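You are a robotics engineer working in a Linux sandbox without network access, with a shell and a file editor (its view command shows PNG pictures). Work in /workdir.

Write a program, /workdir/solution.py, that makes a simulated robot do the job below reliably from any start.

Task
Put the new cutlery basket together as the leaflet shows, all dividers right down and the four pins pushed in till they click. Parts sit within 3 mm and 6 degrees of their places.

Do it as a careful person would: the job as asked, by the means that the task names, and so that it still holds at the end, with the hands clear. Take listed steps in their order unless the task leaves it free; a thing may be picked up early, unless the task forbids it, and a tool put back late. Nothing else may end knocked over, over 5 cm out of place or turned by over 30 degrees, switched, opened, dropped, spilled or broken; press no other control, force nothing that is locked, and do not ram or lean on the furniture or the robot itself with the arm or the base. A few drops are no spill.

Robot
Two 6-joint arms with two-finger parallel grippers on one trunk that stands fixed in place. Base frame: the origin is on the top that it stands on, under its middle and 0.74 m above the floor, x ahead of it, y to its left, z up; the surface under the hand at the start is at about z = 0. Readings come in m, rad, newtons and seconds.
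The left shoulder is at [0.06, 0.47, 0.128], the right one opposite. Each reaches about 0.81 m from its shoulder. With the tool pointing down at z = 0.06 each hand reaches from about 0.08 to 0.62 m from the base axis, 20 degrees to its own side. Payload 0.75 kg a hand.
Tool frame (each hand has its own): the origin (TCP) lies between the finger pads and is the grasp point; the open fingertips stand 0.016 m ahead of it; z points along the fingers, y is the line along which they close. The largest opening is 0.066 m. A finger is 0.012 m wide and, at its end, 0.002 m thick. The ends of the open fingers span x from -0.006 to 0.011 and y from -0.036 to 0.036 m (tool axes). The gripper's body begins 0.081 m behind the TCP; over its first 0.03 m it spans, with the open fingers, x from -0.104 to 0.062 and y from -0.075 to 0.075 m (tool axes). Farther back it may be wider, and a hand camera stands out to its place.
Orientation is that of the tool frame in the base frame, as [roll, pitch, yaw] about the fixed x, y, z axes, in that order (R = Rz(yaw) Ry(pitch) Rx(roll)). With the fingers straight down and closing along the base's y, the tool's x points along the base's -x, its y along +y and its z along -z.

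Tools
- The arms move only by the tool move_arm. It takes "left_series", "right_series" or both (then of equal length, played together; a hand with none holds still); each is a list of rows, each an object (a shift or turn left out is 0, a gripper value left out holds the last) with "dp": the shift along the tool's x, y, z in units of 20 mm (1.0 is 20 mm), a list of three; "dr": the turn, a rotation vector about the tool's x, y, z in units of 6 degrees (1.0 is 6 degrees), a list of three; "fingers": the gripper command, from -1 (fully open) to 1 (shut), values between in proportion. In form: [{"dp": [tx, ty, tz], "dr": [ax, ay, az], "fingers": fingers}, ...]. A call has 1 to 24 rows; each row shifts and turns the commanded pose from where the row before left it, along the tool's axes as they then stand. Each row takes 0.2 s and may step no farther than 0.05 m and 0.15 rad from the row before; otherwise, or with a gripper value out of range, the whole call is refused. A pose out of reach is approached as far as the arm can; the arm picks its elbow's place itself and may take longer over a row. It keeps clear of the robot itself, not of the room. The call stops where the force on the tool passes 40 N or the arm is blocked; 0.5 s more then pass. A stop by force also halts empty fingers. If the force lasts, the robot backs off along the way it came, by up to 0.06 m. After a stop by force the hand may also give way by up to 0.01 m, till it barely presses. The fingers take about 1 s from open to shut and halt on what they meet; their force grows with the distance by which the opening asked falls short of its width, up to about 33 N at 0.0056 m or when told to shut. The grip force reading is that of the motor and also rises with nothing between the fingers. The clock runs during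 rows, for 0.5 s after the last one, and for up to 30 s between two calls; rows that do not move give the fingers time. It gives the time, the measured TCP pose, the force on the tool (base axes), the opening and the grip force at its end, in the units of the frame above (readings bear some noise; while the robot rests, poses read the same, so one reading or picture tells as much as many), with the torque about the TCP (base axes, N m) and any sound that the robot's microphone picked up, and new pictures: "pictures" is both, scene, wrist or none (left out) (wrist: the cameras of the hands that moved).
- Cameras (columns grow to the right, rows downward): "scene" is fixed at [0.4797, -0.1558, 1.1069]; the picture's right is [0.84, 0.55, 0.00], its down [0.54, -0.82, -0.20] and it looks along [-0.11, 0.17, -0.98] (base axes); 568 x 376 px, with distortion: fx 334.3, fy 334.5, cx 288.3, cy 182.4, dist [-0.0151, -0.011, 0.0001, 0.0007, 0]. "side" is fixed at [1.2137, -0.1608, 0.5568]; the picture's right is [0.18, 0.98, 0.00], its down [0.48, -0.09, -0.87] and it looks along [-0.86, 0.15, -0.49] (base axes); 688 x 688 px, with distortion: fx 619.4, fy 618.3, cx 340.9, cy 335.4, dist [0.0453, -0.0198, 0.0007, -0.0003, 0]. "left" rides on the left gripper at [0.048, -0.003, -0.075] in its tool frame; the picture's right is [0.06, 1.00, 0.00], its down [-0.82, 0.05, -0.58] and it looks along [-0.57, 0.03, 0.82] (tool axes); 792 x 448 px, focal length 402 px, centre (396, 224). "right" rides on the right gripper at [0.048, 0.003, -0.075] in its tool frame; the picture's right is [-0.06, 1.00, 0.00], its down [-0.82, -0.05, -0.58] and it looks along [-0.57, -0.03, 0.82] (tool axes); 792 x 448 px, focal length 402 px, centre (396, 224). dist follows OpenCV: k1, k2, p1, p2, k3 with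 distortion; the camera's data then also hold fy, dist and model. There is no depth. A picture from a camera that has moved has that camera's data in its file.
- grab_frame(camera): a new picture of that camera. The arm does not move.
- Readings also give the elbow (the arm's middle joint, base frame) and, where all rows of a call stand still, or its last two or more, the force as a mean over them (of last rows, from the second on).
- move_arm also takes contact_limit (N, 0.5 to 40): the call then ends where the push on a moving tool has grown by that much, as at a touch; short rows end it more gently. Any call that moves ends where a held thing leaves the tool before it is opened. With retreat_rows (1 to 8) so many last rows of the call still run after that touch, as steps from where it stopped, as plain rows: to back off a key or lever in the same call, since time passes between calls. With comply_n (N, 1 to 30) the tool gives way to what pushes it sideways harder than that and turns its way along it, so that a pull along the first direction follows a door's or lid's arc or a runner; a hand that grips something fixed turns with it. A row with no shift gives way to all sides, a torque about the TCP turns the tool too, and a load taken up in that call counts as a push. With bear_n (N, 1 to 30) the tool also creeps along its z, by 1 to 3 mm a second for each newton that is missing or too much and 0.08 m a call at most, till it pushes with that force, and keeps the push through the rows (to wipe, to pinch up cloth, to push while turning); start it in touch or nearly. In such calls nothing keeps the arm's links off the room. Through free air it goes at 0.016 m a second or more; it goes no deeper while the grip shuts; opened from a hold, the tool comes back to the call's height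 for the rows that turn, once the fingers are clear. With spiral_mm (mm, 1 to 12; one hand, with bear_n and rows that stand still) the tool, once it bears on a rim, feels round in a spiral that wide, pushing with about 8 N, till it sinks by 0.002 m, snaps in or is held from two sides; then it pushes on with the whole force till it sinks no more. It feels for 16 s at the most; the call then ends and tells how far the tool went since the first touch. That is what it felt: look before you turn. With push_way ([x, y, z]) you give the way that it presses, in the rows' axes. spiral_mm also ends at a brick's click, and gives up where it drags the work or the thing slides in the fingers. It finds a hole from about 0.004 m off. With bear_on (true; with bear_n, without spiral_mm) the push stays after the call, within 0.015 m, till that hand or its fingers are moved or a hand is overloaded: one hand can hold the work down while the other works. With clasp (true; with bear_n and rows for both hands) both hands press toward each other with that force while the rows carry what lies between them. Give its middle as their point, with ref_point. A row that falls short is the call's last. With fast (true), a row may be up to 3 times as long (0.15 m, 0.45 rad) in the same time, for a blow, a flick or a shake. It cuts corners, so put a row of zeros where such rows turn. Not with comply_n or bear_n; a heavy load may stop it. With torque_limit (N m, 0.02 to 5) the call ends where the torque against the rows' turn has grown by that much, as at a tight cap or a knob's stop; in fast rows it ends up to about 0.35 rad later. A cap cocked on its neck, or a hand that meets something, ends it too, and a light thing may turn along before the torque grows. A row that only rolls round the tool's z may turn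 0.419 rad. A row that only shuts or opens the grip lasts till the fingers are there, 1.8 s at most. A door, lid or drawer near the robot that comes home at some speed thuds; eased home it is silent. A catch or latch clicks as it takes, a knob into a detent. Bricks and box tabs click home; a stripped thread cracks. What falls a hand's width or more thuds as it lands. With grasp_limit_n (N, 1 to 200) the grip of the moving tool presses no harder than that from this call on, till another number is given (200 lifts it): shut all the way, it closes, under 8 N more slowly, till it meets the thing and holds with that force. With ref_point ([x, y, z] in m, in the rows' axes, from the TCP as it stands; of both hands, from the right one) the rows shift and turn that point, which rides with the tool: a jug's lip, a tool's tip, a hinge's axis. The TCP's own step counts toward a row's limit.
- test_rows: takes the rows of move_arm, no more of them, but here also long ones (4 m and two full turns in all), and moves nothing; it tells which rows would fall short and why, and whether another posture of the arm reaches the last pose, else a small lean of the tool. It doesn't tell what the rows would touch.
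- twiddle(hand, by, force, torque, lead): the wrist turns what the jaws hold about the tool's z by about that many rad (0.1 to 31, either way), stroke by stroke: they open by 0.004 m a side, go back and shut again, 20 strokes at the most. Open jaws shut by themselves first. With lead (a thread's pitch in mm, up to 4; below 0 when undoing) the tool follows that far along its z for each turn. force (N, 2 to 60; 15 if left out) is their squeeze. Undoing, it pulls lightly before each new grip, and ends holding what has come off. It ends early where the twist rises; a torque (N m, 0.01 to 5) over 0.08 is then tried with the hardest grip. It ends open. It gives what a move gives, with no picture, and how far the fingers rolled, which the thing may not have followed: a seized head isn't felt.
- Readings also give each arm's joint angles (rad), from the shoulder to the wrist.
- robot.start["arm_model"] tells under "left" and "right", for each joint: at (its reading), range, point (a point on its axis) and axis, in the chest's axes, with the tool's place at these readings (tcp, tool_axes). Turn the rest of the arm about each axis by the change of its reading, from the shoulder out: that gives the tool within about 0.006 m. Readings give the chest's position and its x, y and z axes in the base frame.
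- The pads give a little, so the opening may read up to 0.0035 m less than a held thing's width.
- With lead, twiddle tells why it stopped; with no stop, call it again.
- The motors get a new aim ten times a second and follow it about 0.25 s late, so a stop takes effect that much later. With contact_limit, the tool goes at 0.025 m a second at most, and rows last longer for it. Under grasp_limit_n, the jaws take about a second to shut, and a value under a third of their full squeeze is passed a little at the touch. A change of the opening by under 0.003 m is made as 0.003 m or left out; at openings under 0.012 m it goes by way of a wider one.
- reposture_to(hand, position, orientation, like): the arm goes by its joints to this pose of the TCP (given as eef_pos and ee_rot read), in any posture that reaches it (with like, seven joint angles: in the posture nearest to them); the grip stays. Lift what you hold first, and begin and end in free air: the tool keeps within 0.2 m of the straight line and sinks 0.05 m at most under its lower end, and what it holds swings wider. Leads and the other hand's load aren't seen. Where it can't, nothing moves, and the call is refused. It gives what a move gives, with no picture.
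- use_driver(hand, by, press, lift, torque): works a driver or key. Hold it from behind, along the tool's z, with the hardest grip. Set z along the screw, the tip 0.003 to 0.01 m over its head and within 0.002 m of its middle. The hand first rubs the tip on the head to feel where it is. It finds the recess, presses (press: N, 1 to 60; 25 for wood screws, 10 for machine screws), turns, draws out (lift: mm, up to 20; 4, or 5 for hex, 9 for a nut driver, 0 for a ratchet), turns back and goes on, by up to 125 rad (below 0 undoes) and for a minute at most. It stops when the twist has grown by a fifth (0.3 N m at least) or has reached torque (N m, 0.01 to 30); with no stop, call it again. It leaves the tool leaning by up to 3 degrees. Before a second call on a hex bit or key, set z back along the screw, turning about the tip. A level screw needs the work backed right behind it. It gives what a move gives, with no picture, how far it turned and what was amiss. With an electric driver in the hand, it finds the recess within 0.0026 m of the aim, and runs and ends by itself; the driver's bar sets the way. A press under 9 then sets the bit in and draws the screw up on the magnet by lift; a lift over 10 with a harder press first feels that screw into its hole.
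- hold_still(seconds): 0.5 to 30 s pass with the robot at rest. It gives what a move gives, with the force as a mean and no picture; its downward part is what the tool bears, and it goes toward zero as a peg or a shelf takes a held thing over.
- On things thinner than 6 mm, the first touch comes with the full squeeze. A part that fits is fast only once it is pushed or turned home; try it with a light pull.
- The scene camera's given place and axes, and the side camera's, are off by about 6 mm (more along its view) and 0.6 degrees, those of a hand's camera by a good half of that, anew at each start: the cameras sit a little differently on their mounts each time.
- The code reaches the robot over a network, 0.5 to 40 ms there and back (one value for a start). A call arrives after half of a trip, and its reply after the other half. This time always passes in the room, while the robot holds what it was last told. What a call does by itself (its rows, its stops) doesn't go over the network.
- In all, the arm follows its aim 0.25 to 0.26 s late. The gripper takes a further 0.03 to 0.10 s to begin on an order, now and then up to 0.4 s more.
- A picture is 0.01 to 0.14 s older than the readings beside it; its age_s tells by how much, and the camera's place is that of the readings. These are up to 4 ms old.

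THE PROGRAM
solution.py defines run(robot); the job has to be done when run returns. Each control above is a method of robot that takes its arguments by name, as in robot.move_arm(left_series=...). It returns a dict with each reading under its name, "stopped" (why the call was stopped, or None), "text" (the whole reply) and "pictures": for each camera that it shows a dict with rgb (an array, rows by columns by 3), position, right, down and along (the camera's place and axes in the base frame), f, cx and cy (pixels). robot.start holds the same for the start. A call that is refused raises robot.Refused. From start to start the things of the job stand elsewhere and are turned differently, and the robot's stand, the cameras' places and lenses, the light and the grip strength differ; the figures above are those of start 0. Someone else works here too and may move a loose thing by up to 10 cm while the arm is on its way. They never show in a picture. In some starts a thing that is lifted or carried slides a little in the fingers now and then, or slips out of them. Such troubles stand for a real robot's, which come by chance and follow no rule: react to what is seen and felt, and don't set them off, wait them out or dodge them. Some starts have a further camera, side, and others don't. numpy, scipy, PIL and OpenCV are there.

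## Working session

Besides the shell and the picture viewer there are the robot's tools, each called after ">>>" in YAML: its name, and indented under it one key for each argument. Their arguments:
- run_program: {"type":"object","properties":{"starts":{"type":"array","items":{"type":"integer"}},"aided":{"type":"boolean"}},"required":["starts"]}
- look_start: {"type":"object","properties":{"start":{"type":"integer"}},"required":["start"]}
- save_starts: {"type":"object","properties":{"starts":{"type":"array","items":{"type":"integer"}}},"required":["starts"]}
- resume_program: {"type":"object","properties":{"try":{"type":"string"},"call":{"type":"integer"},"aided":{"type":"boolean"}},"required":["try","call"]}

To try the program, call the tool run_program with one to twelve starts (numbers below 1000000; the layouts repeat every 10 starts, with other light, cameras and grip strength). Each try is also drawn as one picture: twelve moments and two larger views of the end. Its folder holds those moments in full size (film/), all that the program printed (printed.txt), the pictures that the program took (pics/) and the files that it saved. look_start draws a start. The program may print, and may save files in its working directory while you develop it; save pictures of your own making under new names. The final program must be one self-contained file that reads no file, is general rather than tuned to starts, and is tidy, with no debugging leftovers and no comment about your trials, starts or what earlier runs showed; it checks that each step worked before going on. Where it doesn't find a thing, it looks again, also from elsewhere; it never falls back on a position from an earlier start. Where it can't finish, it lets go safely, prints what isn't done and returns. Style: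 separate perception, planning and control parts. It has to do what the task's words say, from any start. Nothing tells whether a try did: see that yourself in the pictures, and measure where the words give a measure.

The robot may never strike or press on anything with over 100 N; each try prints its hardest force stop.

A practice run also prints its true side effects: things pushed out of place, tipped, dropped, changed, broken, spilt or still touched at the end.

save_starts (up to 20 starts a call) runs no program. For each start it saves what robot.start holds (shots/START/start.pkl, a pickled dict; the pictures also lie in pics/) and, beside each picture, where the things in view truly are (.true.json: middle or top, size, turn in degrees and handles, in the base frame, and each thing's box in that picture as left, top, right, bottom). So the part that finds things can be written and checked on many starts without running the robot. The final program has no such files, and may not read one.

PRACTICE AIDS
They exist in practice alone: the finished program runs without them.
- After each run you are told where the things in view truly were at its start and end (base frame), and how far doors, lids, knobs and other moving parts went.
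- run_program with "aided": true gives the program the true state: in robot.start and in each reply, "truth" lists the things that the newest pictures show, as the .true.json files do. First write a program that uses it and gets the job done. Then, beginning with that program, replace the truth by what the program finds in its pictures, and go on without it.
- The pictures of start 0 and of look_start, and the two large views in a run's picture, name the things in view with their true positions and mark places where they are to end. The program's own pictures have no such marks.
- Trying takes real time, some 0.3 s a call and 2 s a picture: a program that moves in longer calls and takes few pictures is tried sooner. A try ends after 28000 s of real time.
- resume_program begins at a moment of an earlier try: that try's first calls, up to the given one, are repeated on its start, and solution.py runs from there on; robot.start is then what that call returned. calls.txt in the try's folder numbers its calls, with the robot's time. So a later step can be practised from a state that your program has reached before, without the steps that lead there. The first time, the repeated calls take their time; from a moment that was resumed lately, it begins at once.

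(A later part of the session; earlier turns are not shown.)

```bash
cd /workdir/dev; cat src/45_scout.py src/40_control.py
```

```text
# ======================================================================================
# The job
# ======================================================================================

class Scout:
    """Takes pictures from suitable places, to find the kit and to keep the filter up to date."""
    RANGE = 480
    VIEWPOINTS = ((280, 65), (200, 45), (240, 75), (310, 45))  # distance and elevation

    def __init__(self, robot, belief, planner, crew):
        self.robot, self.belief, self.planner, self.crew = robot, belief, planner, crew
        self.tracker, self.scene_shift = Tracker(belief), np.eye(4)
        self.lost, self.last_seen, self.failures = set(), None, 0

    def view(self, camera):
        view = View(self.robot.grab_frame(camera=camera)["pictures"][camera], camera if camera in HANDS else None)
        if camera == "scene":
            view.frame = self.scene_shift @ view.frame
        view.mask_arms(self.belief)
        return view

    def leeway(self, part):
        """How far a part may have moved unnoticed: in the fingers, by settling, or because someone shifted it."""
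        if part.may_swing and part.parent in HANDS:
            return spread((20, 6, 20), (6, 20, 6))
        if part.is_astray or part.parent is self.planner.basket:
            return spread(12, 8)
        return spread((20, 0.5, 20), (1, 15, 1)) if part.parent else spread((45, 45, 0.5), (0.3, 0.3, 20))

    def see(self, part, hands, wider=None, in_doubt=False):
        """Updates the filter from new pictures and tells whether they show a part, if need be in a wider range.

        in_doubt: the answer where the pictures cannot tell.
        """
        basket, views = self.planner.basket, [self.view(hand) for hand in hands if hand]
        found = self.tracker.track(views, basket)
        if wider is not None and (part.is_astray or min(found[part], default=0) <= Tracker.SURE):
            found[part] = self.tracker.seek(views, part, wider, found[part])
        shares = [share for other in found if basket in (other, other.parent) for share in found[other]]
        basket.is_checked = max(shares, default=1) > 0.35
        part.is_checked = max(found[part]) > Tracker.SEEN if found[part] else in_doubt
        seen(self, views, part, found)  # DEV
        return part.is_checked

    def orbit(self, points, hands=HANDS):
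        """Aims a camera at some points from one place after another; gives the hand each time."""
        tried = []
        for distance, elevation in self.VIEWPOINTS:
            if hand := self.crew.watch(hands, points, unlike=tried, distance=distance, elevation=elevation):
                tried.append(self.belief.eye(hand))
                yield hand

    def inspect(self, part):
        """Looks for a part from several places near where it should be; tells whether it is there."""
        hands = [hand for hand in HANDS if hand != part.parent]
        return any(self.see(part, [hand], self.leeway(part)) for hand in self.orbit(self.belief.corners(part), hands))

    def confirm(self, part):
        """Makes sure where a part is, or gives it up as lost."""
        if not self.inspect(part):
            if part.parent not in HANDS:
                self.lose(part)
            raise Trouble(f"a {part.shape.name} is not where it was")

    def examine(self, part):
        """Shows a divider that was picked up after a fall to both cameras, to learn how and which way up it is held."""
        hand, grip = part.parent, part.grip
        self.crew.go(hand, self.planner.display(hand))
        self.belief.loosen(part, spread(3, 4))
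        self.belief.square(part)
        observer = self.crew.watch([OTHER[hand]], self.belief.corners(part), across=self.belief.pose(part)[:3, 0], distance=260)
        if not self.see(part, (observer, hand), self.leeway(part)):
            self.confirm(part)
        if not self.planner.basket.is_checked:
            raise Trouble("the basket is not where it was")
        held = self.belief.relative(hand, part)[0]
        part.grip = max(grip, grip.flipped(), key=lambda option: np.sum(option.hold[:3, :3] * held[:3, :3]))
        part.is_astray = False
        note("  examined", part.grip is grip, log(inv(part.grip.hold) @ held) / spread(1, 1))  # DEV

    def lose(self, part):
        """Forgets a part, to be sought from where it was last."""
        self.lost.add(part.shape)
        self.last_seen = self.belief.pose(part)[:3, 3]
        self.belief.remove_part(part)

    def overview(self):
        """The basket's rough pose and the leaflet's, from the scene camera or else with all the others."""
        views = []
        for cameras in (["scene"], self.robot.start["pictures"]):
            views += [self.view(camera) for camera in cameras]
            basket = find_basket(views)
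            leaflet = None if basket is None else find_leaflet(views, basket)
            if leaflet is not None:
                break
        if basket is None:
            raise Trouble("the basket was not found")
        return basket, leaflet

    def lock_on(self, hand):
        """Ties a hand's camera to the basket."""
        basket = self.planner.basket
        for distance, elevation in self.VIEWPOINTS:
            floor = carry(self.belief.pose(basket), rectangle(100, 70, [FLOOR_TOP + 2], 2))
            if (self.crew.watch([hand], floor, distance=distance + 30, elevation=elevation + 5)
                    and self.tracker.lock_on(self.view(hand), basket)):
                return
        raise Trouble(f"the {hand} camera does not make out the basket")

    def survey(self):
        """Finds the basket and the leaflet."""
        for hand in HANDS:
            self.crew.rest(hand)
        rough, leaflet = self.overview()
        if leaflet is not None:
            self.belief.leaflet = leaflet
        sigma = spread((15, 15, 0.5), (0.1, 0.1, 3))
        if self.planner.basket is None:
            self.planner.basket = self.belief.add_part(BASKET, rough, sigma)
        else:
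            if abs(log(inv(rough) @ self.belief.pose(self.planner.basket))[5]) > np.pi / 2:
                rough = rough @ pose(turn=np.pi * Z)
            self.belief.reset(self.planner.basket, None, rough, sigma)
        self.planner.basket.is_checked = False
        for hand in HANDS:
            self.lock_on(hand)
            self.crew.move(hand, self.planner.rest(hand))
        shift = pose(self.belief.pose(self.planner.basket)[:3, 3] - rough[:3, 3])
        self.scene_shift = shift @ self.scene_shift
        if leaflet is not None:
            self.belief.leaflet = shift @ leaflet

    def missing(self):
        return [step.shape for step in STEPS if len(self.belief.of_shape(step.shape)) < len(step.seats)]

    def drop_seats(self, shape):
        """Where a lost part may have dropped into the basket, in the basket's frame."""
        handling = HANDLING[shape.name]
        return [raised(seat, 0.9 * handling.short) for seat in self.planner.free_seats(handling) if shape in self.lost]

    def guesses(self, shape, view, middle):
        """Rows of pose, sigma and parent for a missing part: in a seat, standing, or fallen over near a point."""
        basket = self.planner.basket
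        for seat in self.drop_seats(shape) if view.hand else []:
            yield seat, spread((1, 1, 5), 1.5), basket
        if shape is POST or shape not in self.lost:
            for frame in find_standing(shape, view, self.belief.pose(basket)[:3, 3], self.RANGE, 6):
                yield frame, spread((8, 8, 6 if shape is POST else 0.5), (0.3, 0.3, 2)), None
        if view.hand and shape is POST and shape in self.lost:
            for frame in find_lying_posts(view, middle):
                yield frame, spread(6, (10, 8, 1)), None

    def add_found(self, view, middle=None):
        """Adds the missing parts that a view shows. Distant and fallen ones remain to be checked."""
        for shape in self.missing():
            for part in self.belief.of_shape(shape):
                if part.is_checked:
                    view.hide(carry(inv(view.frame), self.belief.corners(part, margin=3 if view.hand else 12)))
            for guess in self.guesses(shape, view, middle):
                part = self.belief.add_part(shape, *guess)
                part.is_astray = not self.belief.is_upright(part)
                state, is_likely = self.belief.save(), part.parent or self.planner.has_room(part)
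                if is_likely and view.hand:
                    is_likely = (self.tracker.fit(view, part) or 0) > Tracker.SURE
                    is_likely = is_likely and (part.parent or self.planner.has_room(part))
                    part.is_checked = not part.is_astray
                if not is_likely:
                    self.belief.restore(state)
                    self.belief.remove_part(part)
                else:  # DEV
                    note(" add", shape.name, where(self.belief.pose(part)), part.is_checked, bool(part.parent))  # DEV
                if shape not in self.missing():
                    break
            view.mask_arms(self.belief)
        for shape in self.lost.intersection(self.missing()) - {POST}:
            self.trace(shape, view)

    def trace(self, shape, view):
        """Follows up a stray patch of a lost part's colour from several places, and adds the part however it lies."""
        basket, views, reach = self.planner.basket, [], 0.6 * shape.half.max()
        place = Silhouettes([view], shape, self.belief.solids()).patch(self.belief.pose(basket)[:3, 3], self.RANGE + 100)
        note(" patch", view.hand, place is not None and where(pose(place)))  # DEV
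        for hand in [] if place is None else self.orbit(place + rectangle(reach, reach, [0], 2)):
            views.append(self.view(hand))
            self.tracker.track(views[-1:], basket)
            place = Silhouettes(views[-1:], shape, self.belief.solids()).patch(place, 3 * reach + 40)
            if place is None:
                return
            if len(views) < 3:
                continue
            frame = Silhouettes(views, shape, self.belief.solids()).search_anyhow(place, reach / 2 + 10, self.tracker.rng)
            part = self.belief.add_part(shape, frame, np.zeros(6))
            part.is_astray = part.is_checked = True
            if self.tracker.seek(views, part, spread(4, 3), []):
                if self.planner.in_basket(self.belief.pose(part)[:3, 3]):
                    self.belief.attach(part, basket)
                note(" traced", where(self.belief.pose(part)), (inv(BF) @ self.belief.pose(part))[:3, 2] * 100)  # DEV
                return
            self.belief.remove_part(part)

    def find(self):
        """Looks for the missing parts: where the scene camera suggests them, then ever farther from the last loss."""
        basket, tried = self.planner.basket, collections.defaultdict(list)
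        self.add_found(self.view("scene"))
        near = self.belief.pose(basket)[:3, 3] if self.last_seen is None else self.last_seen
        line = np.arange(-self.RANGE, self.RANGE + 1, 40)
        unseen = carry(self.belief.pose(basket), block(line, line[np.abs(line) < 280], [40]))
        unseen = np.vstack([unseen[self.planner.in_open(unseen)]]
                           + [carry(self.belief.pose(basket) @ seat, shape.half[2] * Z)
                              for shape in self.missing() for seat in self.drop_seats(shape)])
        for _ in range(30):
            part = next((part for part in self.belief.parts if not part.is_checked and part is not basket), None)
            if part is not None:
                points = self.belief.corners(part)
            elif self.missing() and len(unseen):
                unseen = unseen[np.argsort(np.linalg.norm(unseen - near, axis=1))]
                close = np.linalg.norm(unseen - unseen[0], axis=1) < 70
                points, unseen = unseen[close], unseen[~close]
            else:
                break
            distance, elevation = self.VIEWPOINTS[(len(tried[part]) + self.failures) % len(self.VIEWPOINTS)]
            hand = self.crew.watch(HANDS, points, unlike=tried[part], distance=distance, elevation=elevation)
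            if hand:
                view = self.view(hand)
                self.tracker.track([view], basket)
                seen(self, [view], part or basket, LAST["found"])  # DEV
                self.add_found(view, points.mean(0))
                local = carry(inv(view.frame), unseen)
                unseen = unseen[~view.shows(local) | (local[:, 2] > 350)]
                for other in self.belief.parts:
                    if other.is_astray and not tried[other]:
                        tried[other].append(self.belief.eye(hand))
            if part is not None and not part.is_checked:
                tried[part].append(self.belief.eye(hand or HANDS[0]))
                if len(tried[part]) == 3:
                    self.belief.remove_part(part)
        if self.missing():
            self.failures += 1
            self.lost.update(self.missing())
# ======================================================================================
# Control: soft joints with friction, driven through the rows of move_arm
# ======================================================================================

class Arm:
    """Moves one arm to true joint angles, leading each joint by what its sag and friction take."""
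    STIFFNESS = np.array([45, 265, 230, 10, 40, 10])
    SAG = np.array([0, 3.0, 2.6, 0, 0, 0]) * 1e-3
    SCATTER = np.array([2.0, 2.5, 2.5, 1.5, 2.0, 1.5]) * 1e-3
    FULL_OPENING = 66

    def __init__(self, robot, belief, hand):
        self.robot, self.belief, self.hand, self.link = robot, belief, hand, belief.links[hand]
        self.centre, self.band = np.zeros(6), np.array([4, 12, 8, 3.5, 4.5, 4.5]) * 1e-3
        self.command, self.clicks = None, 0

    def call(self, tool, **arguments):
        """Uses one of the robot's tools. After a stop the robot's command is no longer known."""
        try:
            reply = tool(**arguments)
        except self.robot.Refused as refusal:
            self.command = None
            raise Trouble(f"the {self.hand} arm refused: {refusal}") from refusal
        self.belief.read(reply)
        self.clicks += any(sound in str(reply.get("heard")) for sound in ("snap", "click"))
        if reply["stopped"] or "out of reach" in reply["text"]:
            self.command = None
            raise Trouble(f"the {self.hand} arm was stopped: {reply['stopped'] or 'out of reach'}")
        if any(f"{self.hand} {link} leant on" in reply["text"] for link in ("upper arm", "forearm")):
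            raise Brushed(f"the {self.hand} arm brushed against something")

    def neutral(self, q):
        """The command under which the joints would stand at q if they had no friction."""
        reading = q - self.belief.joint_errors(self.hand, q - self.belief.joint_errors(self.hand, q)[0])[0]
        return reading - self.SAG * self.link.weight_torques(reading) + self.centre

    def lead(self):
        return self.command - self.neutral(self.belief.angles(self.hand))

    def take_over(self):
        """Gives the arm a known command, a little above where it stands, unless it has one."""
        if self.command is None:
            now = self.belief.angles(self.hand)
            self.command = self.neutral(now - (0, 0.04, 0, 0, 0, 0))
            tool = self.link.forward(self.command)[0]
            with contextlib.suppress(Trouble):
                self.call(self.robot.reposture_to, hand=self.hand, position=(tool[:3, 3] / 1000).tolist(),
                          orientation=Rotation.from_matrix(tool[:3, :3]).as_euler("xyz").tolist(),
                          like=np.insert(now, 2, 0).tolist())
        if self.command is None:
            self.command = self.belief.q[self.hand]

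    def send(self, commands, pause=1):
        """Sends commands for the joints as rows."""
        rows, tool = [], self.link.forward(self.command)[0]
        for before, command in zip([self.command, *commands], commands):
            way = np.linalg.norm(log(inv(tool) @ self.link.forward(command)[0]).reshape(2, 3), axis=1)
            for q in np.linspace(before, command, int((way / (40, 0.13)).max()) + 2)[1:]:
                after = self.link.forward(q)[0]
                step, tool = log(inv(tool) @ after), after
                rows.append({"dp": (step[:3] / 20).tolist(), "dr": (step[3:] / (6 * DEG)).tolist()})
        rows += [{"dp": [0, 0, 0]}] * pause
        self.command = commands[-1]
        for first in range(0, len(rows), 24):
            self.call(self.robot.move_arm, **{self.hand + "_series": rows[first:first + 24]})

    def follow(self, path, free=True):
        """Goes through postures. In free air, it learns the sag and the friction from where it ends."""
        self.take_over()
        q, lead = self.belief.angles(self.hand), np.clip(self.lead(), -1.3 * self.band, 1.3 * self.band)
        way, commands = np.zeros(6), []
        for goal in path:
            moves = np.abs(goal - q) > 0.0007
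            way, q = np.where(moves, np.sign(goal - q), way), np.where(moves, goal, q)
            commands.append(self.neutral(q) + np.where(way, way * self.band, lead))
        before = self.belief.q[self.hand]  # DEV
        self.send(commands)
        SERVO.append((self.hand, free, before, self.belief.q[self.hand], self.command, way, self.centre, self.band, q - self.belief.angles(self.hand)))  # DEV
        if free:
            miss = np.clip(self.lead() - way * self.band, -0.008, 0.008) * np.abs(way)
            self.centre = np.clip(self.centre + 0.35 * miss, -0.025, 0.025)
            self.band = np.clip(self.band + 0.15 * way * miss, 0.001, 0.02)

    def slide(self, tool, free=True):
        """Goes to a pose of the tool along a straight line."""
        self.take_over()
        start = self.belief.pose(self.hand)
        motion = log(inv(start) @ tool)
        shares = np.linspace(0, 1, int(np.linalg.norm(motion[:3]) / 8 + np.linalg.norm(motion[3:]) / 0.05) + 2)[1:]
        path = [self.link.inverse(start @ pose(*(share * motion).reshape(2, 3))) for share in shares]
        if any(q is None for q in path):
            raise Trouble(f"the {self.hand} arm does not reach far enough")
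        self.follow(path, free)

    def rise(self, height):
        """Raises the tool straight up or, where the arm is too short for that, by a nod of the shoulder."""
        self.take_over()
        q, tool = self.belief.angles(self.hand), raised(self.belief.pose(self.hand), height)
        if self.link.inverse(tool) is None:
            self.follow([q - np.eye(6)[1] * height / np.linalg.norm(tool[:3, 3] - self.link.shoulder)], free=False)
        else:
            self.slide(tool, free=False)

    def error(self, tool, focus, slack):
        """How far a frame that rides with the tool is from where a pose of the tool would put it, in slacks."""
        return log(inv(self.belief.pose(self.hand) @ focus) @ tool @ focus) / slack

    def settle(self, tool, focus, slack, tries=8):
        """Works off the error in small steps, each with those joints that promise the least; gives what is left."""
        for _ in range(tries):
            error, q = self.error(tool, focus, slack), self.belief.angles(self.hand)
            if np.linalg.norm(error) < 0.8:
                break
            frame = self.belief.pose(self.hand) @ focus
            slopes = np.kron(np.eye(2), frame[:3, :3].T) @ self.link.jacobian(q, frame[:3, 3]) / slack[:, None]
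            options = []
            for joints in itertools.product((0, 1), repeat=6):
                used = slopes * joints
                step = np.linalg.solve(used.T @ used + np.eye(6) / 0.08 ** 2, used.T @ error)
                options.append((np.sum((error - used @ step) ** 2) + 0.5 * np.sum((used * self.SCATTER) ** 2), step))
            step = min(options, key=first)[1]
            if np.abs(step).max() < 0.001:
                break
            self.follow([q + step])
        note("   settle", _, self.error(tool, focus, slack))  # DEV
        return np.linalg.norm(self.error(tool, focus, slack))

    def push(self, tool, force):
        """Aims at a pose of the tool and, beyond it, at a force (N, base axes) on the fingertips."""
        self.take_over()
        q = self.link.inverse(tool)
        torques = force @ self.link.jacobian(q, carry(tool, FINGERTIP * Z))[:3] / 1000
        lead = torques / self.STIFFNESS + np.tanh(torques / self.STIFFNESS / 0.004) * self.band
        self.send(list(np.linspace(self.command, self.neutral(q) + lead, 3)[1:]), pause=2)

    def fingers(self, opening):
        """Opens or shuts the fingers. They do so even where the robot gives up its command for the arm."""
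        with contextlib.suppress(Trouble):
            self.call(self.robot.move_arm, **{self.hand + "_series": [{"fingers": 1 - 2 * opening / self.FULL_OPENING}]})

    def let_go(self, opening):
        """Opens the fingers, draws them back and opens them all the way."""
        self.fingers(opening)
        self.slide(self.belief.pose(self.hand) @ pose(-APPROACH * Z))
        self.fingers(self.FULL_OPENING)

    def is_empty(self):
        """Whether the fingers have shut on nothing."""
        return self.belief.gap[self.hand] < 1


class Crew:
    """Moves both arms along planned routes, each clear of the other."""

    def __init__(self, robot, belief, planner):
        self.belief, self.planner = belief, planner
        self.arms = {hand: Arm(robot, belief, hand) for hand in HANDS}

    def route(self, hand, goal):
        return self.planner.room(hand, other_arm=self.planner.body(OTHER[hand])).route(self.belief.angles(hand), goal)

    def move(self, hand, goal):
        """Takes an arm to a posture, round the other arm."""
        if np.abs(goal - self.belief.angles(hand)).max() < 0.01:
            return
        self.arms[hand].take_over()
        path = self.route(hand, goal)
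        if path is None:
            raise Trouble(f"there is no clear way for the {hand} arm")
        note("  move", hand, len(path), where(self.belief.links[hand].forward(goal)[0]))  # DEV
        self.arms[hand].follow(path)

    def rest(self, hand):
        """Draws an arm back and up, then swings it away from the work."""
        rest = self.planner.rest(hand)
        with contextlib.suppress(Trouble):
            self.move(hand, np.r_[self.belief.angles(hand)[0], rest[1:]])
        self.move(hand, rest)

    def go(self, hand, *tools):
        """Takes the tool to the first pose, with the other arm out of the way of all unless it holds something."""
        room, other = self.planner.room(hand), OTHER[hand]
        postures = [self.belief.links[hand].inverse(tool) for tool in tools]
        if any(q is None for q in postures):
            raise Trouble(f"the {hand} arm does not reach far enough")
        sweep = self.planner.body(hand, room.steps([self.belief.angles(hand), *postures])[1:])
        if not self.belief.held(other) and (
                sphere_gaps(sweep, self.planner.body(other)).min() < Room.ARM_MARGIN + 10 or not self.route(hand, postures[0])):
            self.move(other, self.planner.rest(other))
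        self.move(hand, postures[0])

    def watch(self, hands, points, onward=(), **wishes):
        """Aims the camera of one of the hands at some points; gives that hand, or None.

        onward: postures that the other arm is going to take.
        """
        options = []
        for hand in hands:
            other = self.planner.body(OTHER[hand], [self.belief.angles(OTHER[hand]), *onward])
            options += [(cost, hand, q) for cost, q in self.planner.viewpoints(hand, points, other, **wishes)[:3]]
        for cost, hand, q in sorted(options, key=first):
            note("  watch", hand, round(cost, 1))  # DEV
            with contextlib.suppress(Trouble):
                self.move(hand, q)
                return hand
        return None
```

```bash
cd /workdir/dev; cat src/50_job.py
```

```text
# How far the basket may slide on the board when a part touches it, and when one pulls at it.
NUDGED, DRAGGED = spread((1, 1, 0.1), (0.05, 0.05, 0.3)), spread((2.5, 2.5, 0.1), (0.05, 0.05, 1))


class Insertion:
    """Brings the part in a hand to its seat, lowers it in and lets go, while the other hand's camera looks on."""
    HOVER, ATTEMPTS = 6, 6
    CARRIED, MOVED, TOUCHED = spread((2, 0.3, 2), (1, 3, 0.5)), spread((0.3, 0.1, 0.3), (0.1, 0.3, 0.1)), \
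        spread((1, 0.3, 1), (1, 2, 0.5))  # how far the part may have shifted in the fingers

    def __init__(self, job, part, seat):
        self.belief, self.planner, self.crew, self.scout = job.belief, job.planner, job.crew, job.scout
        self.hand, self.part, self.arm = part.parent, part, job.crew.arms[part.parent]
        self.handling, self.seat, self.observer = HANDLING[part.shape.name], seat, None
        self.first = self.belief.relative(self.hand, part)[0]  # DEV

    def place(self, height):
        """The pose of the part at a height above its seat."""
        return raised(self.belief.pose(self.planner.basket) @ self.seat, height)

    def tool(self, height):
        return self.place(height) @ self.belief.relative(self.hand, self.part)[0]

    def posture(self, height, aside=np.zeros(3)):
        q = self.arm.link.inverse(pose(aside) @ self.tool(height))
        if q is None:
            raise Trouble(f"the {self.hand} arm does not reach far enough")
        return q

    def has_room(self):
        room = self.planner.room(self.hand, leave_out=[self.part])
        return room.effort([self.tool(self.handling.short), self.tool(self.handling.entry + self.HOVER)]) < np.inf

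    def height(self):
        return self.planner.height(self.part, self.seat)

    def nod(self, height):
        """The turn of the shoulder alone that lowers every corner of the part by at least a height."""
        q = self.posture(self.handling.entry)
        corners = self.belief.corners(self.part, self.place(self.handling.entry))
        return np.eye(6)[1] * height / min(abs(self.arm.link.jacobian(q, point)[2, 1]) for point in corners)

    def observe(self, across):
        """Sets the other hand's camera to see the part's entry, and a level direction from the side."""
        corners = self.belief.corners(self.part, self.place(self.handling.entry + self.HOVER))
        self.observer = self.crew.watch([OTHER[self.hand]], corners, [self.posture(self.handling.short)], across=across,
                                        elevation=40, distance=200 if self.part.shape.is_round else 280)

    def line_of_sight(self, hand):
        return self.belief.pose(self.part)[:3, 3] - self.belief.eye(hand)

    def look(self, slip):
        """Measures where the part is in the fingers and over the basket."""
        if self.arm.is_empty():
            raise Trouble(f"a {self.part.shape.name} has slipped out of the fingers")
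        self.belief.loosen(self.part, slip)
        self.belief.square(self.part)
        if not self.scout.see(self.part, (self.observer, self.hand), self.scout.leeway(self.part)):
            self.observe(self.line_of_sight(self.observer or self.hand))
            if not self.scout.see(self.part, (self.observer, self.hand), 1.5 * self.scout.leeway(self.part), in_doubt=True):
                raise Trouble(f"the {self.part.shape.name} in the fingers is not to be seen")
        if not self.planner.basket.is_checked:
            raise Trouble("the basket is not where it was")
        note("   off", log(inv(self.seat) @ self.belief.relative(self.part, self.planner.basket)[0]) / spread(1, 1), round(self.doubt(), 1), "hold", log(inv(self.first) @ self.belief.relative(self.hand, self.part)[0]) / spread(1, 1))  # DEV

    def doubt(self):
        """How unsure it is where the part's underside is, sideways and in slacks."""
        at_foot = adjoint(inv(self.handling.foot))[:2] / self.handling.slack[:2, None]
        return np.sqrt(np.linalg.eigvalsh(at_foot @ self.belief.doubt(self.part, self.planner.basket) @ at_foot.T)[-1])

    def align(self, aside):
        """Sets the part just above its entry, so that a nod of the shoulder takes it in."""
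        slack, may_move = self.handling.slack, True
        for number in range(6):
            hover = self.arm.link.forward(self.posture(self.handling.entry - 1, aside) - self.nod(self.HOVER + 1))[0]
            focus = self.belief.relative(self.part, self.hand)[0] @ self.handling.foot
            error = np.linalg.norm(self.arm.error(hover, focus, slack))
            if number and may_move and self.doubt() > 0.8:
                may_move = False
                self.observe(self.line_of_sight(self.observer or self.hand))
            elif number and error < 1.2:
                return
            else:
                if error > 4:
                    self.arm.slide(hover)
                if self.arm.settle(hover, focus, slack) < 1.5 and number and error < 2.5:
                    return
            self.look(self.MOVED)

    def enter(self):
        """Nods the part in and tells whether it has gone in."""
        self.arm.follow([self.belief.angles(self.hand) + self.nod(self.height() - self.handling.entry + 7)], free=False)
        note("   entered", round(self.height() - self.handling.entry, 1))  # DEV
        self.belief.loosen(self.planner.basket, DRAGGED if self.height() > self.handling.entry - 3 else NUDGED / 2)
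        self.look(self.TOUCHED)
        return self.planner.excess(self.part, self.seat)[0] < self.handling.entry - 2

    def lower(self):
        """Slides the part down until it is deep enough or goes no farther; tells whether it may be let go."""
        with contextlib.suppress(Trouble):
            while (before := self.height()) > self.handling.short + 0.5:
                step = min(12, before - self.handling.short + 3)
                self.arm.slide(self.tool(before - step), free=False)
                note("   lowered", round(self.height(), 1), LAST[self.hand + "_force"])  # DEV
                if before - self.height() < 0.3 * step:
                    break
        return self.height() < (self.handling.entry - 4 if self.handling.short else 12)

    def release(self):
        part, basket, fall = self.part, self.planner.basket, min(self.height(), 10)
        self.belief.attach(part, basket)
        part.is_checked = False
        self.belief.loosen(part, spread((1, 1, 2 + abs(fall)), 1 + part.shape.is_round))
        self.belief.loosen(basket, NUDGED)
        self.arm.let_go(part.grip.width + 14)
        self.scout.see(part, (self.observer, self.hand), spread((5, 5, 10 + abs(self.height())), 5))
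        note("  seated", log(inv(self.seat) @ self.belief.relative(part, basket)[0]) / spread(1, 1))  # DEV

    def run(self):
        entry = self.handling.entry
        self.crew.go(self.hand, self.tool(entry + 25), self.tool(self.handling.short))
        self.observe(self.line_of_sight(self.hand) if self.part.shape.is_round else self.place(0)[:3, 0])
        self.look(self.CARRIED)
        for attempt in range(self.ATTEMPTS):
            if self.belief.has_shifted(self.part) and not self.has_room():
                raise Trouble(f"a {self.part.shape.name} has shifted too far in the fingers")
            self.align(rot(2.4 * attempt * Z) @ X * (attempt > 1) * 0.4 * attempt)
            if self.enter() and self.lower():
                return self.release()
            self.arm.rise(entry + self.HOVER + 4 - self.height())
            self.observe(self.line_of_sight(self.observer or self.hand))
            self.look(self.TOUCHED)
        raise Trouble(f"a {self.part.shape.name} does not go in")


class Job:
    """Picks, seats, presses and checks the parts in the leaflet's order."""
    GRIP_SLACK = spread((2.0, 1.3, 2.0), (1.5, 2.5, 1.2))
    RIGHT_DOWN, TOLERANCE, FREE_OF_CLIPS = 1.5, 3, 80
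    MOST_FORCE, PRESSES, PIN_PRESSES, MOST_TROUBLES = 31, 3, 6, 10

    def __init__(self, robot):
        self.belief = Belief(robot.start)
        self.planner = Planner(self.belief)
        self.crew = Crew(robot, self.belief, self.planner)
        self.scout = Scout(robot, self.belief, self.planner, self.crew)
        self.origin = self.goal = None

    def reach(self, part, hand, grip):
        """Brings the open fingers round a part; tells whether it was near enough to its place for that."""
        arm, lift = self.crew.arms[hand], self.planner.lift(part)

        def tool(back=0):
            return self.belief.pose(part) @ grip.tool @ pose(-back * Z)

        planned = tool(APPROACH)
        self.crew.go(hand, planned, tool(), raised(tool(), lift))
        arm.fingers(Arm.FULL_OPENING)
        if not self.scout.see(part, [hand], self.scout.leeway(part)):
            self.scout.confirm(part)
            self.crew.go(hand, planned, tool(), raised(tool(), lift))
        if np.linalg.norm(tool(APPROACH)[:3, 3] - planned[:3, 3]) > 20:
            return False
        arm.fingers(grip.opening)
        if np.linalg.norm(arm.error(tool(APPROACH), np.eye(4), self.GRIP_SLACK)) > 5:
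            arm.slide(tool(APPROACH))
        for back in (20, 0) if part.is_astray or part.parent in HANDS else (0,):
            arm.slide(tool(back))
            arm.settle(tool(back), np.eye(4), self.GRIP_SLACK, 4)
            self.scout.see(part, [hand])
            arm.settle(tool(back), np.eye(4), self.GRIP_SLACK, 5)
        if grip.by_edges:
            arm.slide(tool(-4), free=False)
        return True

    def pick(self, part, hand, grip):
        """Grips a part and lifts it free, or takes it over from the other hand."""
        arm, lift, holder = self.crew.arms[hand], self.planner.lift(part), part.parent
        self.planner.misses[hand, grip.width, grip.opening] += part.is_astray
        if not self.reach(part, hand, grip):
            return
        arm.fingers(0)
        note("  gripped", round(self.belief.gap[hand], 1), log(inv(grip.tool) @ self.belief.relative(hand, part)[0]) / spread(1, 1))  # DEV
        if not 0.5 * grip.width < self.belief.gap[hand] < 1.15 * grip.width + 3:
            part.is_checked = False
            arm.let_go(grip.opening)
            raise Trouble(f"the fingers missed a {part.shape.name}")
        self.belief.empty_holders += self.belief.holders([part])
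        self.belief.displace(part, grip.motion)
        self.origin, part.is_checked, part.grip, part.presses = self.belief.pose(part), True, grip, 0
        self.belief.attach(part, hand)
        self.belief.loosen(part, spread((0.7, 2, 0.7), (2, 1, 2)))
        self.belief.square(part)
        if holder is self.planner.basket:
            self.belief.loosen(holder, DRAGGED)
        if holder in HANDS:
            self.crew.arms[holder].let_go(min(self.belief.gap[holder] + 22, Arm.FULL_OPENING))
            self.crew.rest(holder)
        else:
            arm.rise(lift)
            if part.may_swing:
                arm.rise(self.FREE_OF_CLIPS)

    def deliver(self, part):
        """Seats a held part. A divider that cannot go in as it is held is passed to the other hand."""
        if part.may_swing:
            self.scout.examine(part)
        part.is_astray = False
        seat = self.planner.destination(part, self.goal)
        if seat is not None:
            Insertion(self, part, seat).run()
        elif part.shape in DIVIDERS:
            tool, grip = self.planner.handover(part)
            self.crew.go(part.parent, tool)
            self.belief.loosen(part, spread(1, 2))
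            self.belief.square(part)
            self.pick(part, OTHER[part.parent], grip)
        else:
            raise Cramped(f"a {part.shape.name} cannot be seated as it is held")

    def press(self, part, seat):
        """Pushes a part's highest spot down with the shut fingertips. Later presses also lean it to one side."""
        handling, basket = HANDLING[part.shape.name], self.planner.basket
        spot = max(handling.spots, key=lambda point: carry(self.belief.pose(part), point)[2])
        seat = min((seat @ turn for turn in handling.turns),
                   key=lambda turned: np.linalg.norm(turned - self.belief.relative(part, basket)[0]))
        planned, start = carry(self.belief.pose(basket) @ seat, spot), self.planner.excess(part, seat)[0]
        sideways = rot(2.4 * part.presses * Z) @ X * 3 * (part.presses > 1)
        part.presses += 1
        hand, tool = self.planner.pressing(part, planned, start)
        arm, tip = self.crew.arms[hand], pose(carry(inv(tool), planned))
        note("  press", hand, "tilt", round(np.arccos(-tool[2, 2]) / DEG))  # DEV
        self.crew.go(hand, raised(tool, start + APPROACH), tool)
        self.scout.see(part, [hand])
        arm.fingers(0)
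        home = carry(self.belief.pose(basket) @ seat, spot)
        way = carry(self.belief.pose(part), spot) - home

        def line(height):
            """From the spot's home to where it passes a height; a leaning pin comes upright on the way."""
            return np.r_[way[:2] * ramp(height, 10, max(way[2], 11)), height]

        def aim(shift):
            return pose(home + shift - planned) @ tool

        arm.slide(aim(line(way[2] + 4)))
        arm.settle(aim(line(way[2] + 4)), tip, spread((1.2, 1.2, 3), 4))
        force, clicks, now, trim = 2, arm.clicks, line(way[2] + 4), np.zeros(3)
        with contextlib.suppress(Trouble):
            while arm.clicks == clicks and (handling.short or now[2] > 0.3):
                before, goal = now[2], max(now[2] - 8, -1)
                if force + before - goal > self.MOST_FORCE:
                    break
                arm.push(aim(line(goal) + trim), sideways - force * Z)
                now = (self.belief.pose(hand) @ tip)[:3, 3] - home
                note("   push", round(force), now, LAST[hand + "_force"])  # DEV
                drift = now - line(now[2])
                trim -= 0.7 * (drift - np.clip(drift, -1.5, 1.5))
                force += np.clip(0.6 * (now[2] - goal), 0, 3) + 1.5 * (before - now[2] < 1)
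                if now[2] < -5:
                    break
        part.has_clicked |= arm.clicks > clicks
        if part.shape.is_round:
            self.belief.reset(part, basket, raised(seat, np.clip(now[2], 0, way[2])), spread((1, 1, 2), 1))
        else:
            self.belief.loosen(part, spread((1, 1, start), (1, 3, 0.5)))
        self.belief.loosen(basket, NUDGED)
        part.is_checked = False
        arm.rise(APPROACH)
        arm.fingers(Arm.FULL_OPENING)
        self.scout.see(part, [hand], spread((3, 3, 6 + start / 2), 3))
        part.is_checked |= part.has_clicked
        note("  pressed", way, np.array(self.planner.excess(part, seat)))  # DEV

    def is_home(self, part, seat, tolerance):
        """Whether a part is right down in its seat and, if it is one that clicks, has clicked."""
        if HANDLING[part.shape.name].short:
            return part.has_clicked and self.planner.height(part, seat) < 2 * self.TOLERANCE
        return self.planner.excess(part, seat)[0] < tolerance

    def advance(self, handling):
        """Does the next thing that a step of the leaflet needs; tells whether there was any."""
        basket, parts = self.planner.basket, self.belief.of_shape(handling.shape)
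        if basket is None or not (basket.is_checked or self.scout.inspect(basket)):
            self.scout.survey()
            return True
        for part in parts:
            if part.parent in HANDS:
                self.deliver(part)
                return True
        for part in parts:
            if not part.is_checked:
                self.scout.confirm(part)
        occupants = [self.planner.occupant(handling, seat) for seat in handling.seats]
        for part, seat in zip(occupants, handling.seats):
            if part and not self.is_home(part, seat, self.TOLERANCE if part.presses else self.RIGHT_DOWN):
                if part.presses < (self.PIN_PRESSES if handling.short else self.PRESSES):
                    self.press(part, seat)
                    return True
                if not handling.short:
                    self.fetch([part], [seat])
                    return True
        if all(occupants):
            return False
        if len(parts) < len(handling.seats):
            self.scout.find()
            if len(self.belief.of_shape(handling.shape)) > len(parts):
                return True
        loose = [part for part in self.belief.of_shape(handling.shape) if part not in occupants]
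        if not loose:
            raise Trouble(f"a {handling.shape.name} was not found")
        self.fetch(loose, self.planner.free_seats(handling))
        return True

    def fetch(self, parts, seats):
        """Picks up one of some parts for one of some seats."""
        try:
            part, hand, grip, self.goal = self.planner.next_transfer(parts, seats)
        except Cramped:
            for part in parts:
                part.is_checked = False
            raise
        note(part.shape.name, hand, where(self.belief.pose(part)), "->", self.goal[:2, 3], "tilt", round(np.arccos(-(self.belief.pose(part) @ grip.tool)[2, 2]) / DEG), part.is_astray and (round(grip.width), round(grip.opening), log(grip.hold) / spread(1, 1)))  # DEV
        self.pick(part, hand, grip)

    def recover(self):
        """Raises both hands clear of the work, and forgets a part that they have lost."""
        for hand, arm in self.crew.arms.items():
            with contextlib.suppress(Trouble):
                if self.belief.pose(hand)[2, 3] < 220 and not self.belief.held(OTHER[hand]):
                    arm.rise(30)
            if (part := self.belief.held(hand)) and arm.is_empty():
                self.scout.lose(part)
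        for hand, arm in self.crew.arms.items():
            with contextlib.suppress(Trouble):
                if not self.belief.held(hand):
                    self.crew.rest(hand)
                    arm.fingers(Arm.FULL_OPENING)

    def build(self, handling):
        """Does one step of the leaflet, trying again what goes wrong; tells whether it is done."""
        troubles = 0
        for _ in range(60):
            checkpoint(self, handling)  # DEV
            try:
                if not self.advance(handling):
                    return True
            except (Trouble, ValueError, cv2.error) as trouble:
                print(f"Trouble: {trouble}.")
                note("TROUBLE", trouble, "" if isinstance(trouble, Trouble) else traceback.format_exc()[-900:])  # DEV
                troubles += 1
                change = {Brushed: 6, Cramped: -5}.get(type(trouble), 0)
                self.planner.leaflet_margin = max(self.planner.leaflet_margin + change, 0)
                self.recover()
                if troubles == self.MOST_TROUBLES:
                    break
        return False

    def put_back(self, hand):
        """Sets a part that cannot be seated down: where it was taken from, else on what is below it."""
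        part, arm = self.belief.held(hand), self.crew.arms[hand]
        with contextlib.suppress(Trouble):
            above = raised(self.origin @ self.belief.relative(hand, part)[0], HANDLING[part.shape.name].entry + 15)
            self.crew.go(hand, above)
            arm.settle(above, np.eye(4), self.GRIP_SLACK / 2)
        with contextlib.suppress(Trouble):
            start = self.belief.pose(hand)
            for depth in range(8, int(self.belief.corners(part)[:, 2].min()), 8):
                arm.slide(raised(start, -depth), free=False)
                if self.belief.pose(hand)[2, 3] > start[2, 3] - depth + 5:
                    break
        self.belief.attach(part, None)
        arm.let_go(part.grip.opening)

    def unfinished(self):
        """How many parts of each kind are not home."""
        return {step.shape.name: sum(
            self.planner.basket is None or not (part := self.planner.occupant(step, seat))
            or not self.is_home(part, seat, self.TOLERANCE) for seat in step.seats) for step in STEPS}

    def work(self):
        for handling in STEPS:
            if not self.build(handling):
                break
        for hand in filter(self.belief.held, HANDS):
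            with contextlib.suppress(Trouble):
                self.put_back(hand)
        self.recover()
        left = [f"{count} x {name}" for name, count in self.unfinished().items() if count]
        print("Not in place: " + ", ".join(left) + "." if left else "The basket is put together; all four pins clicked.")


def run(robot):
    return dev_run(robot)  # DEV
    Job(robot).work()
```

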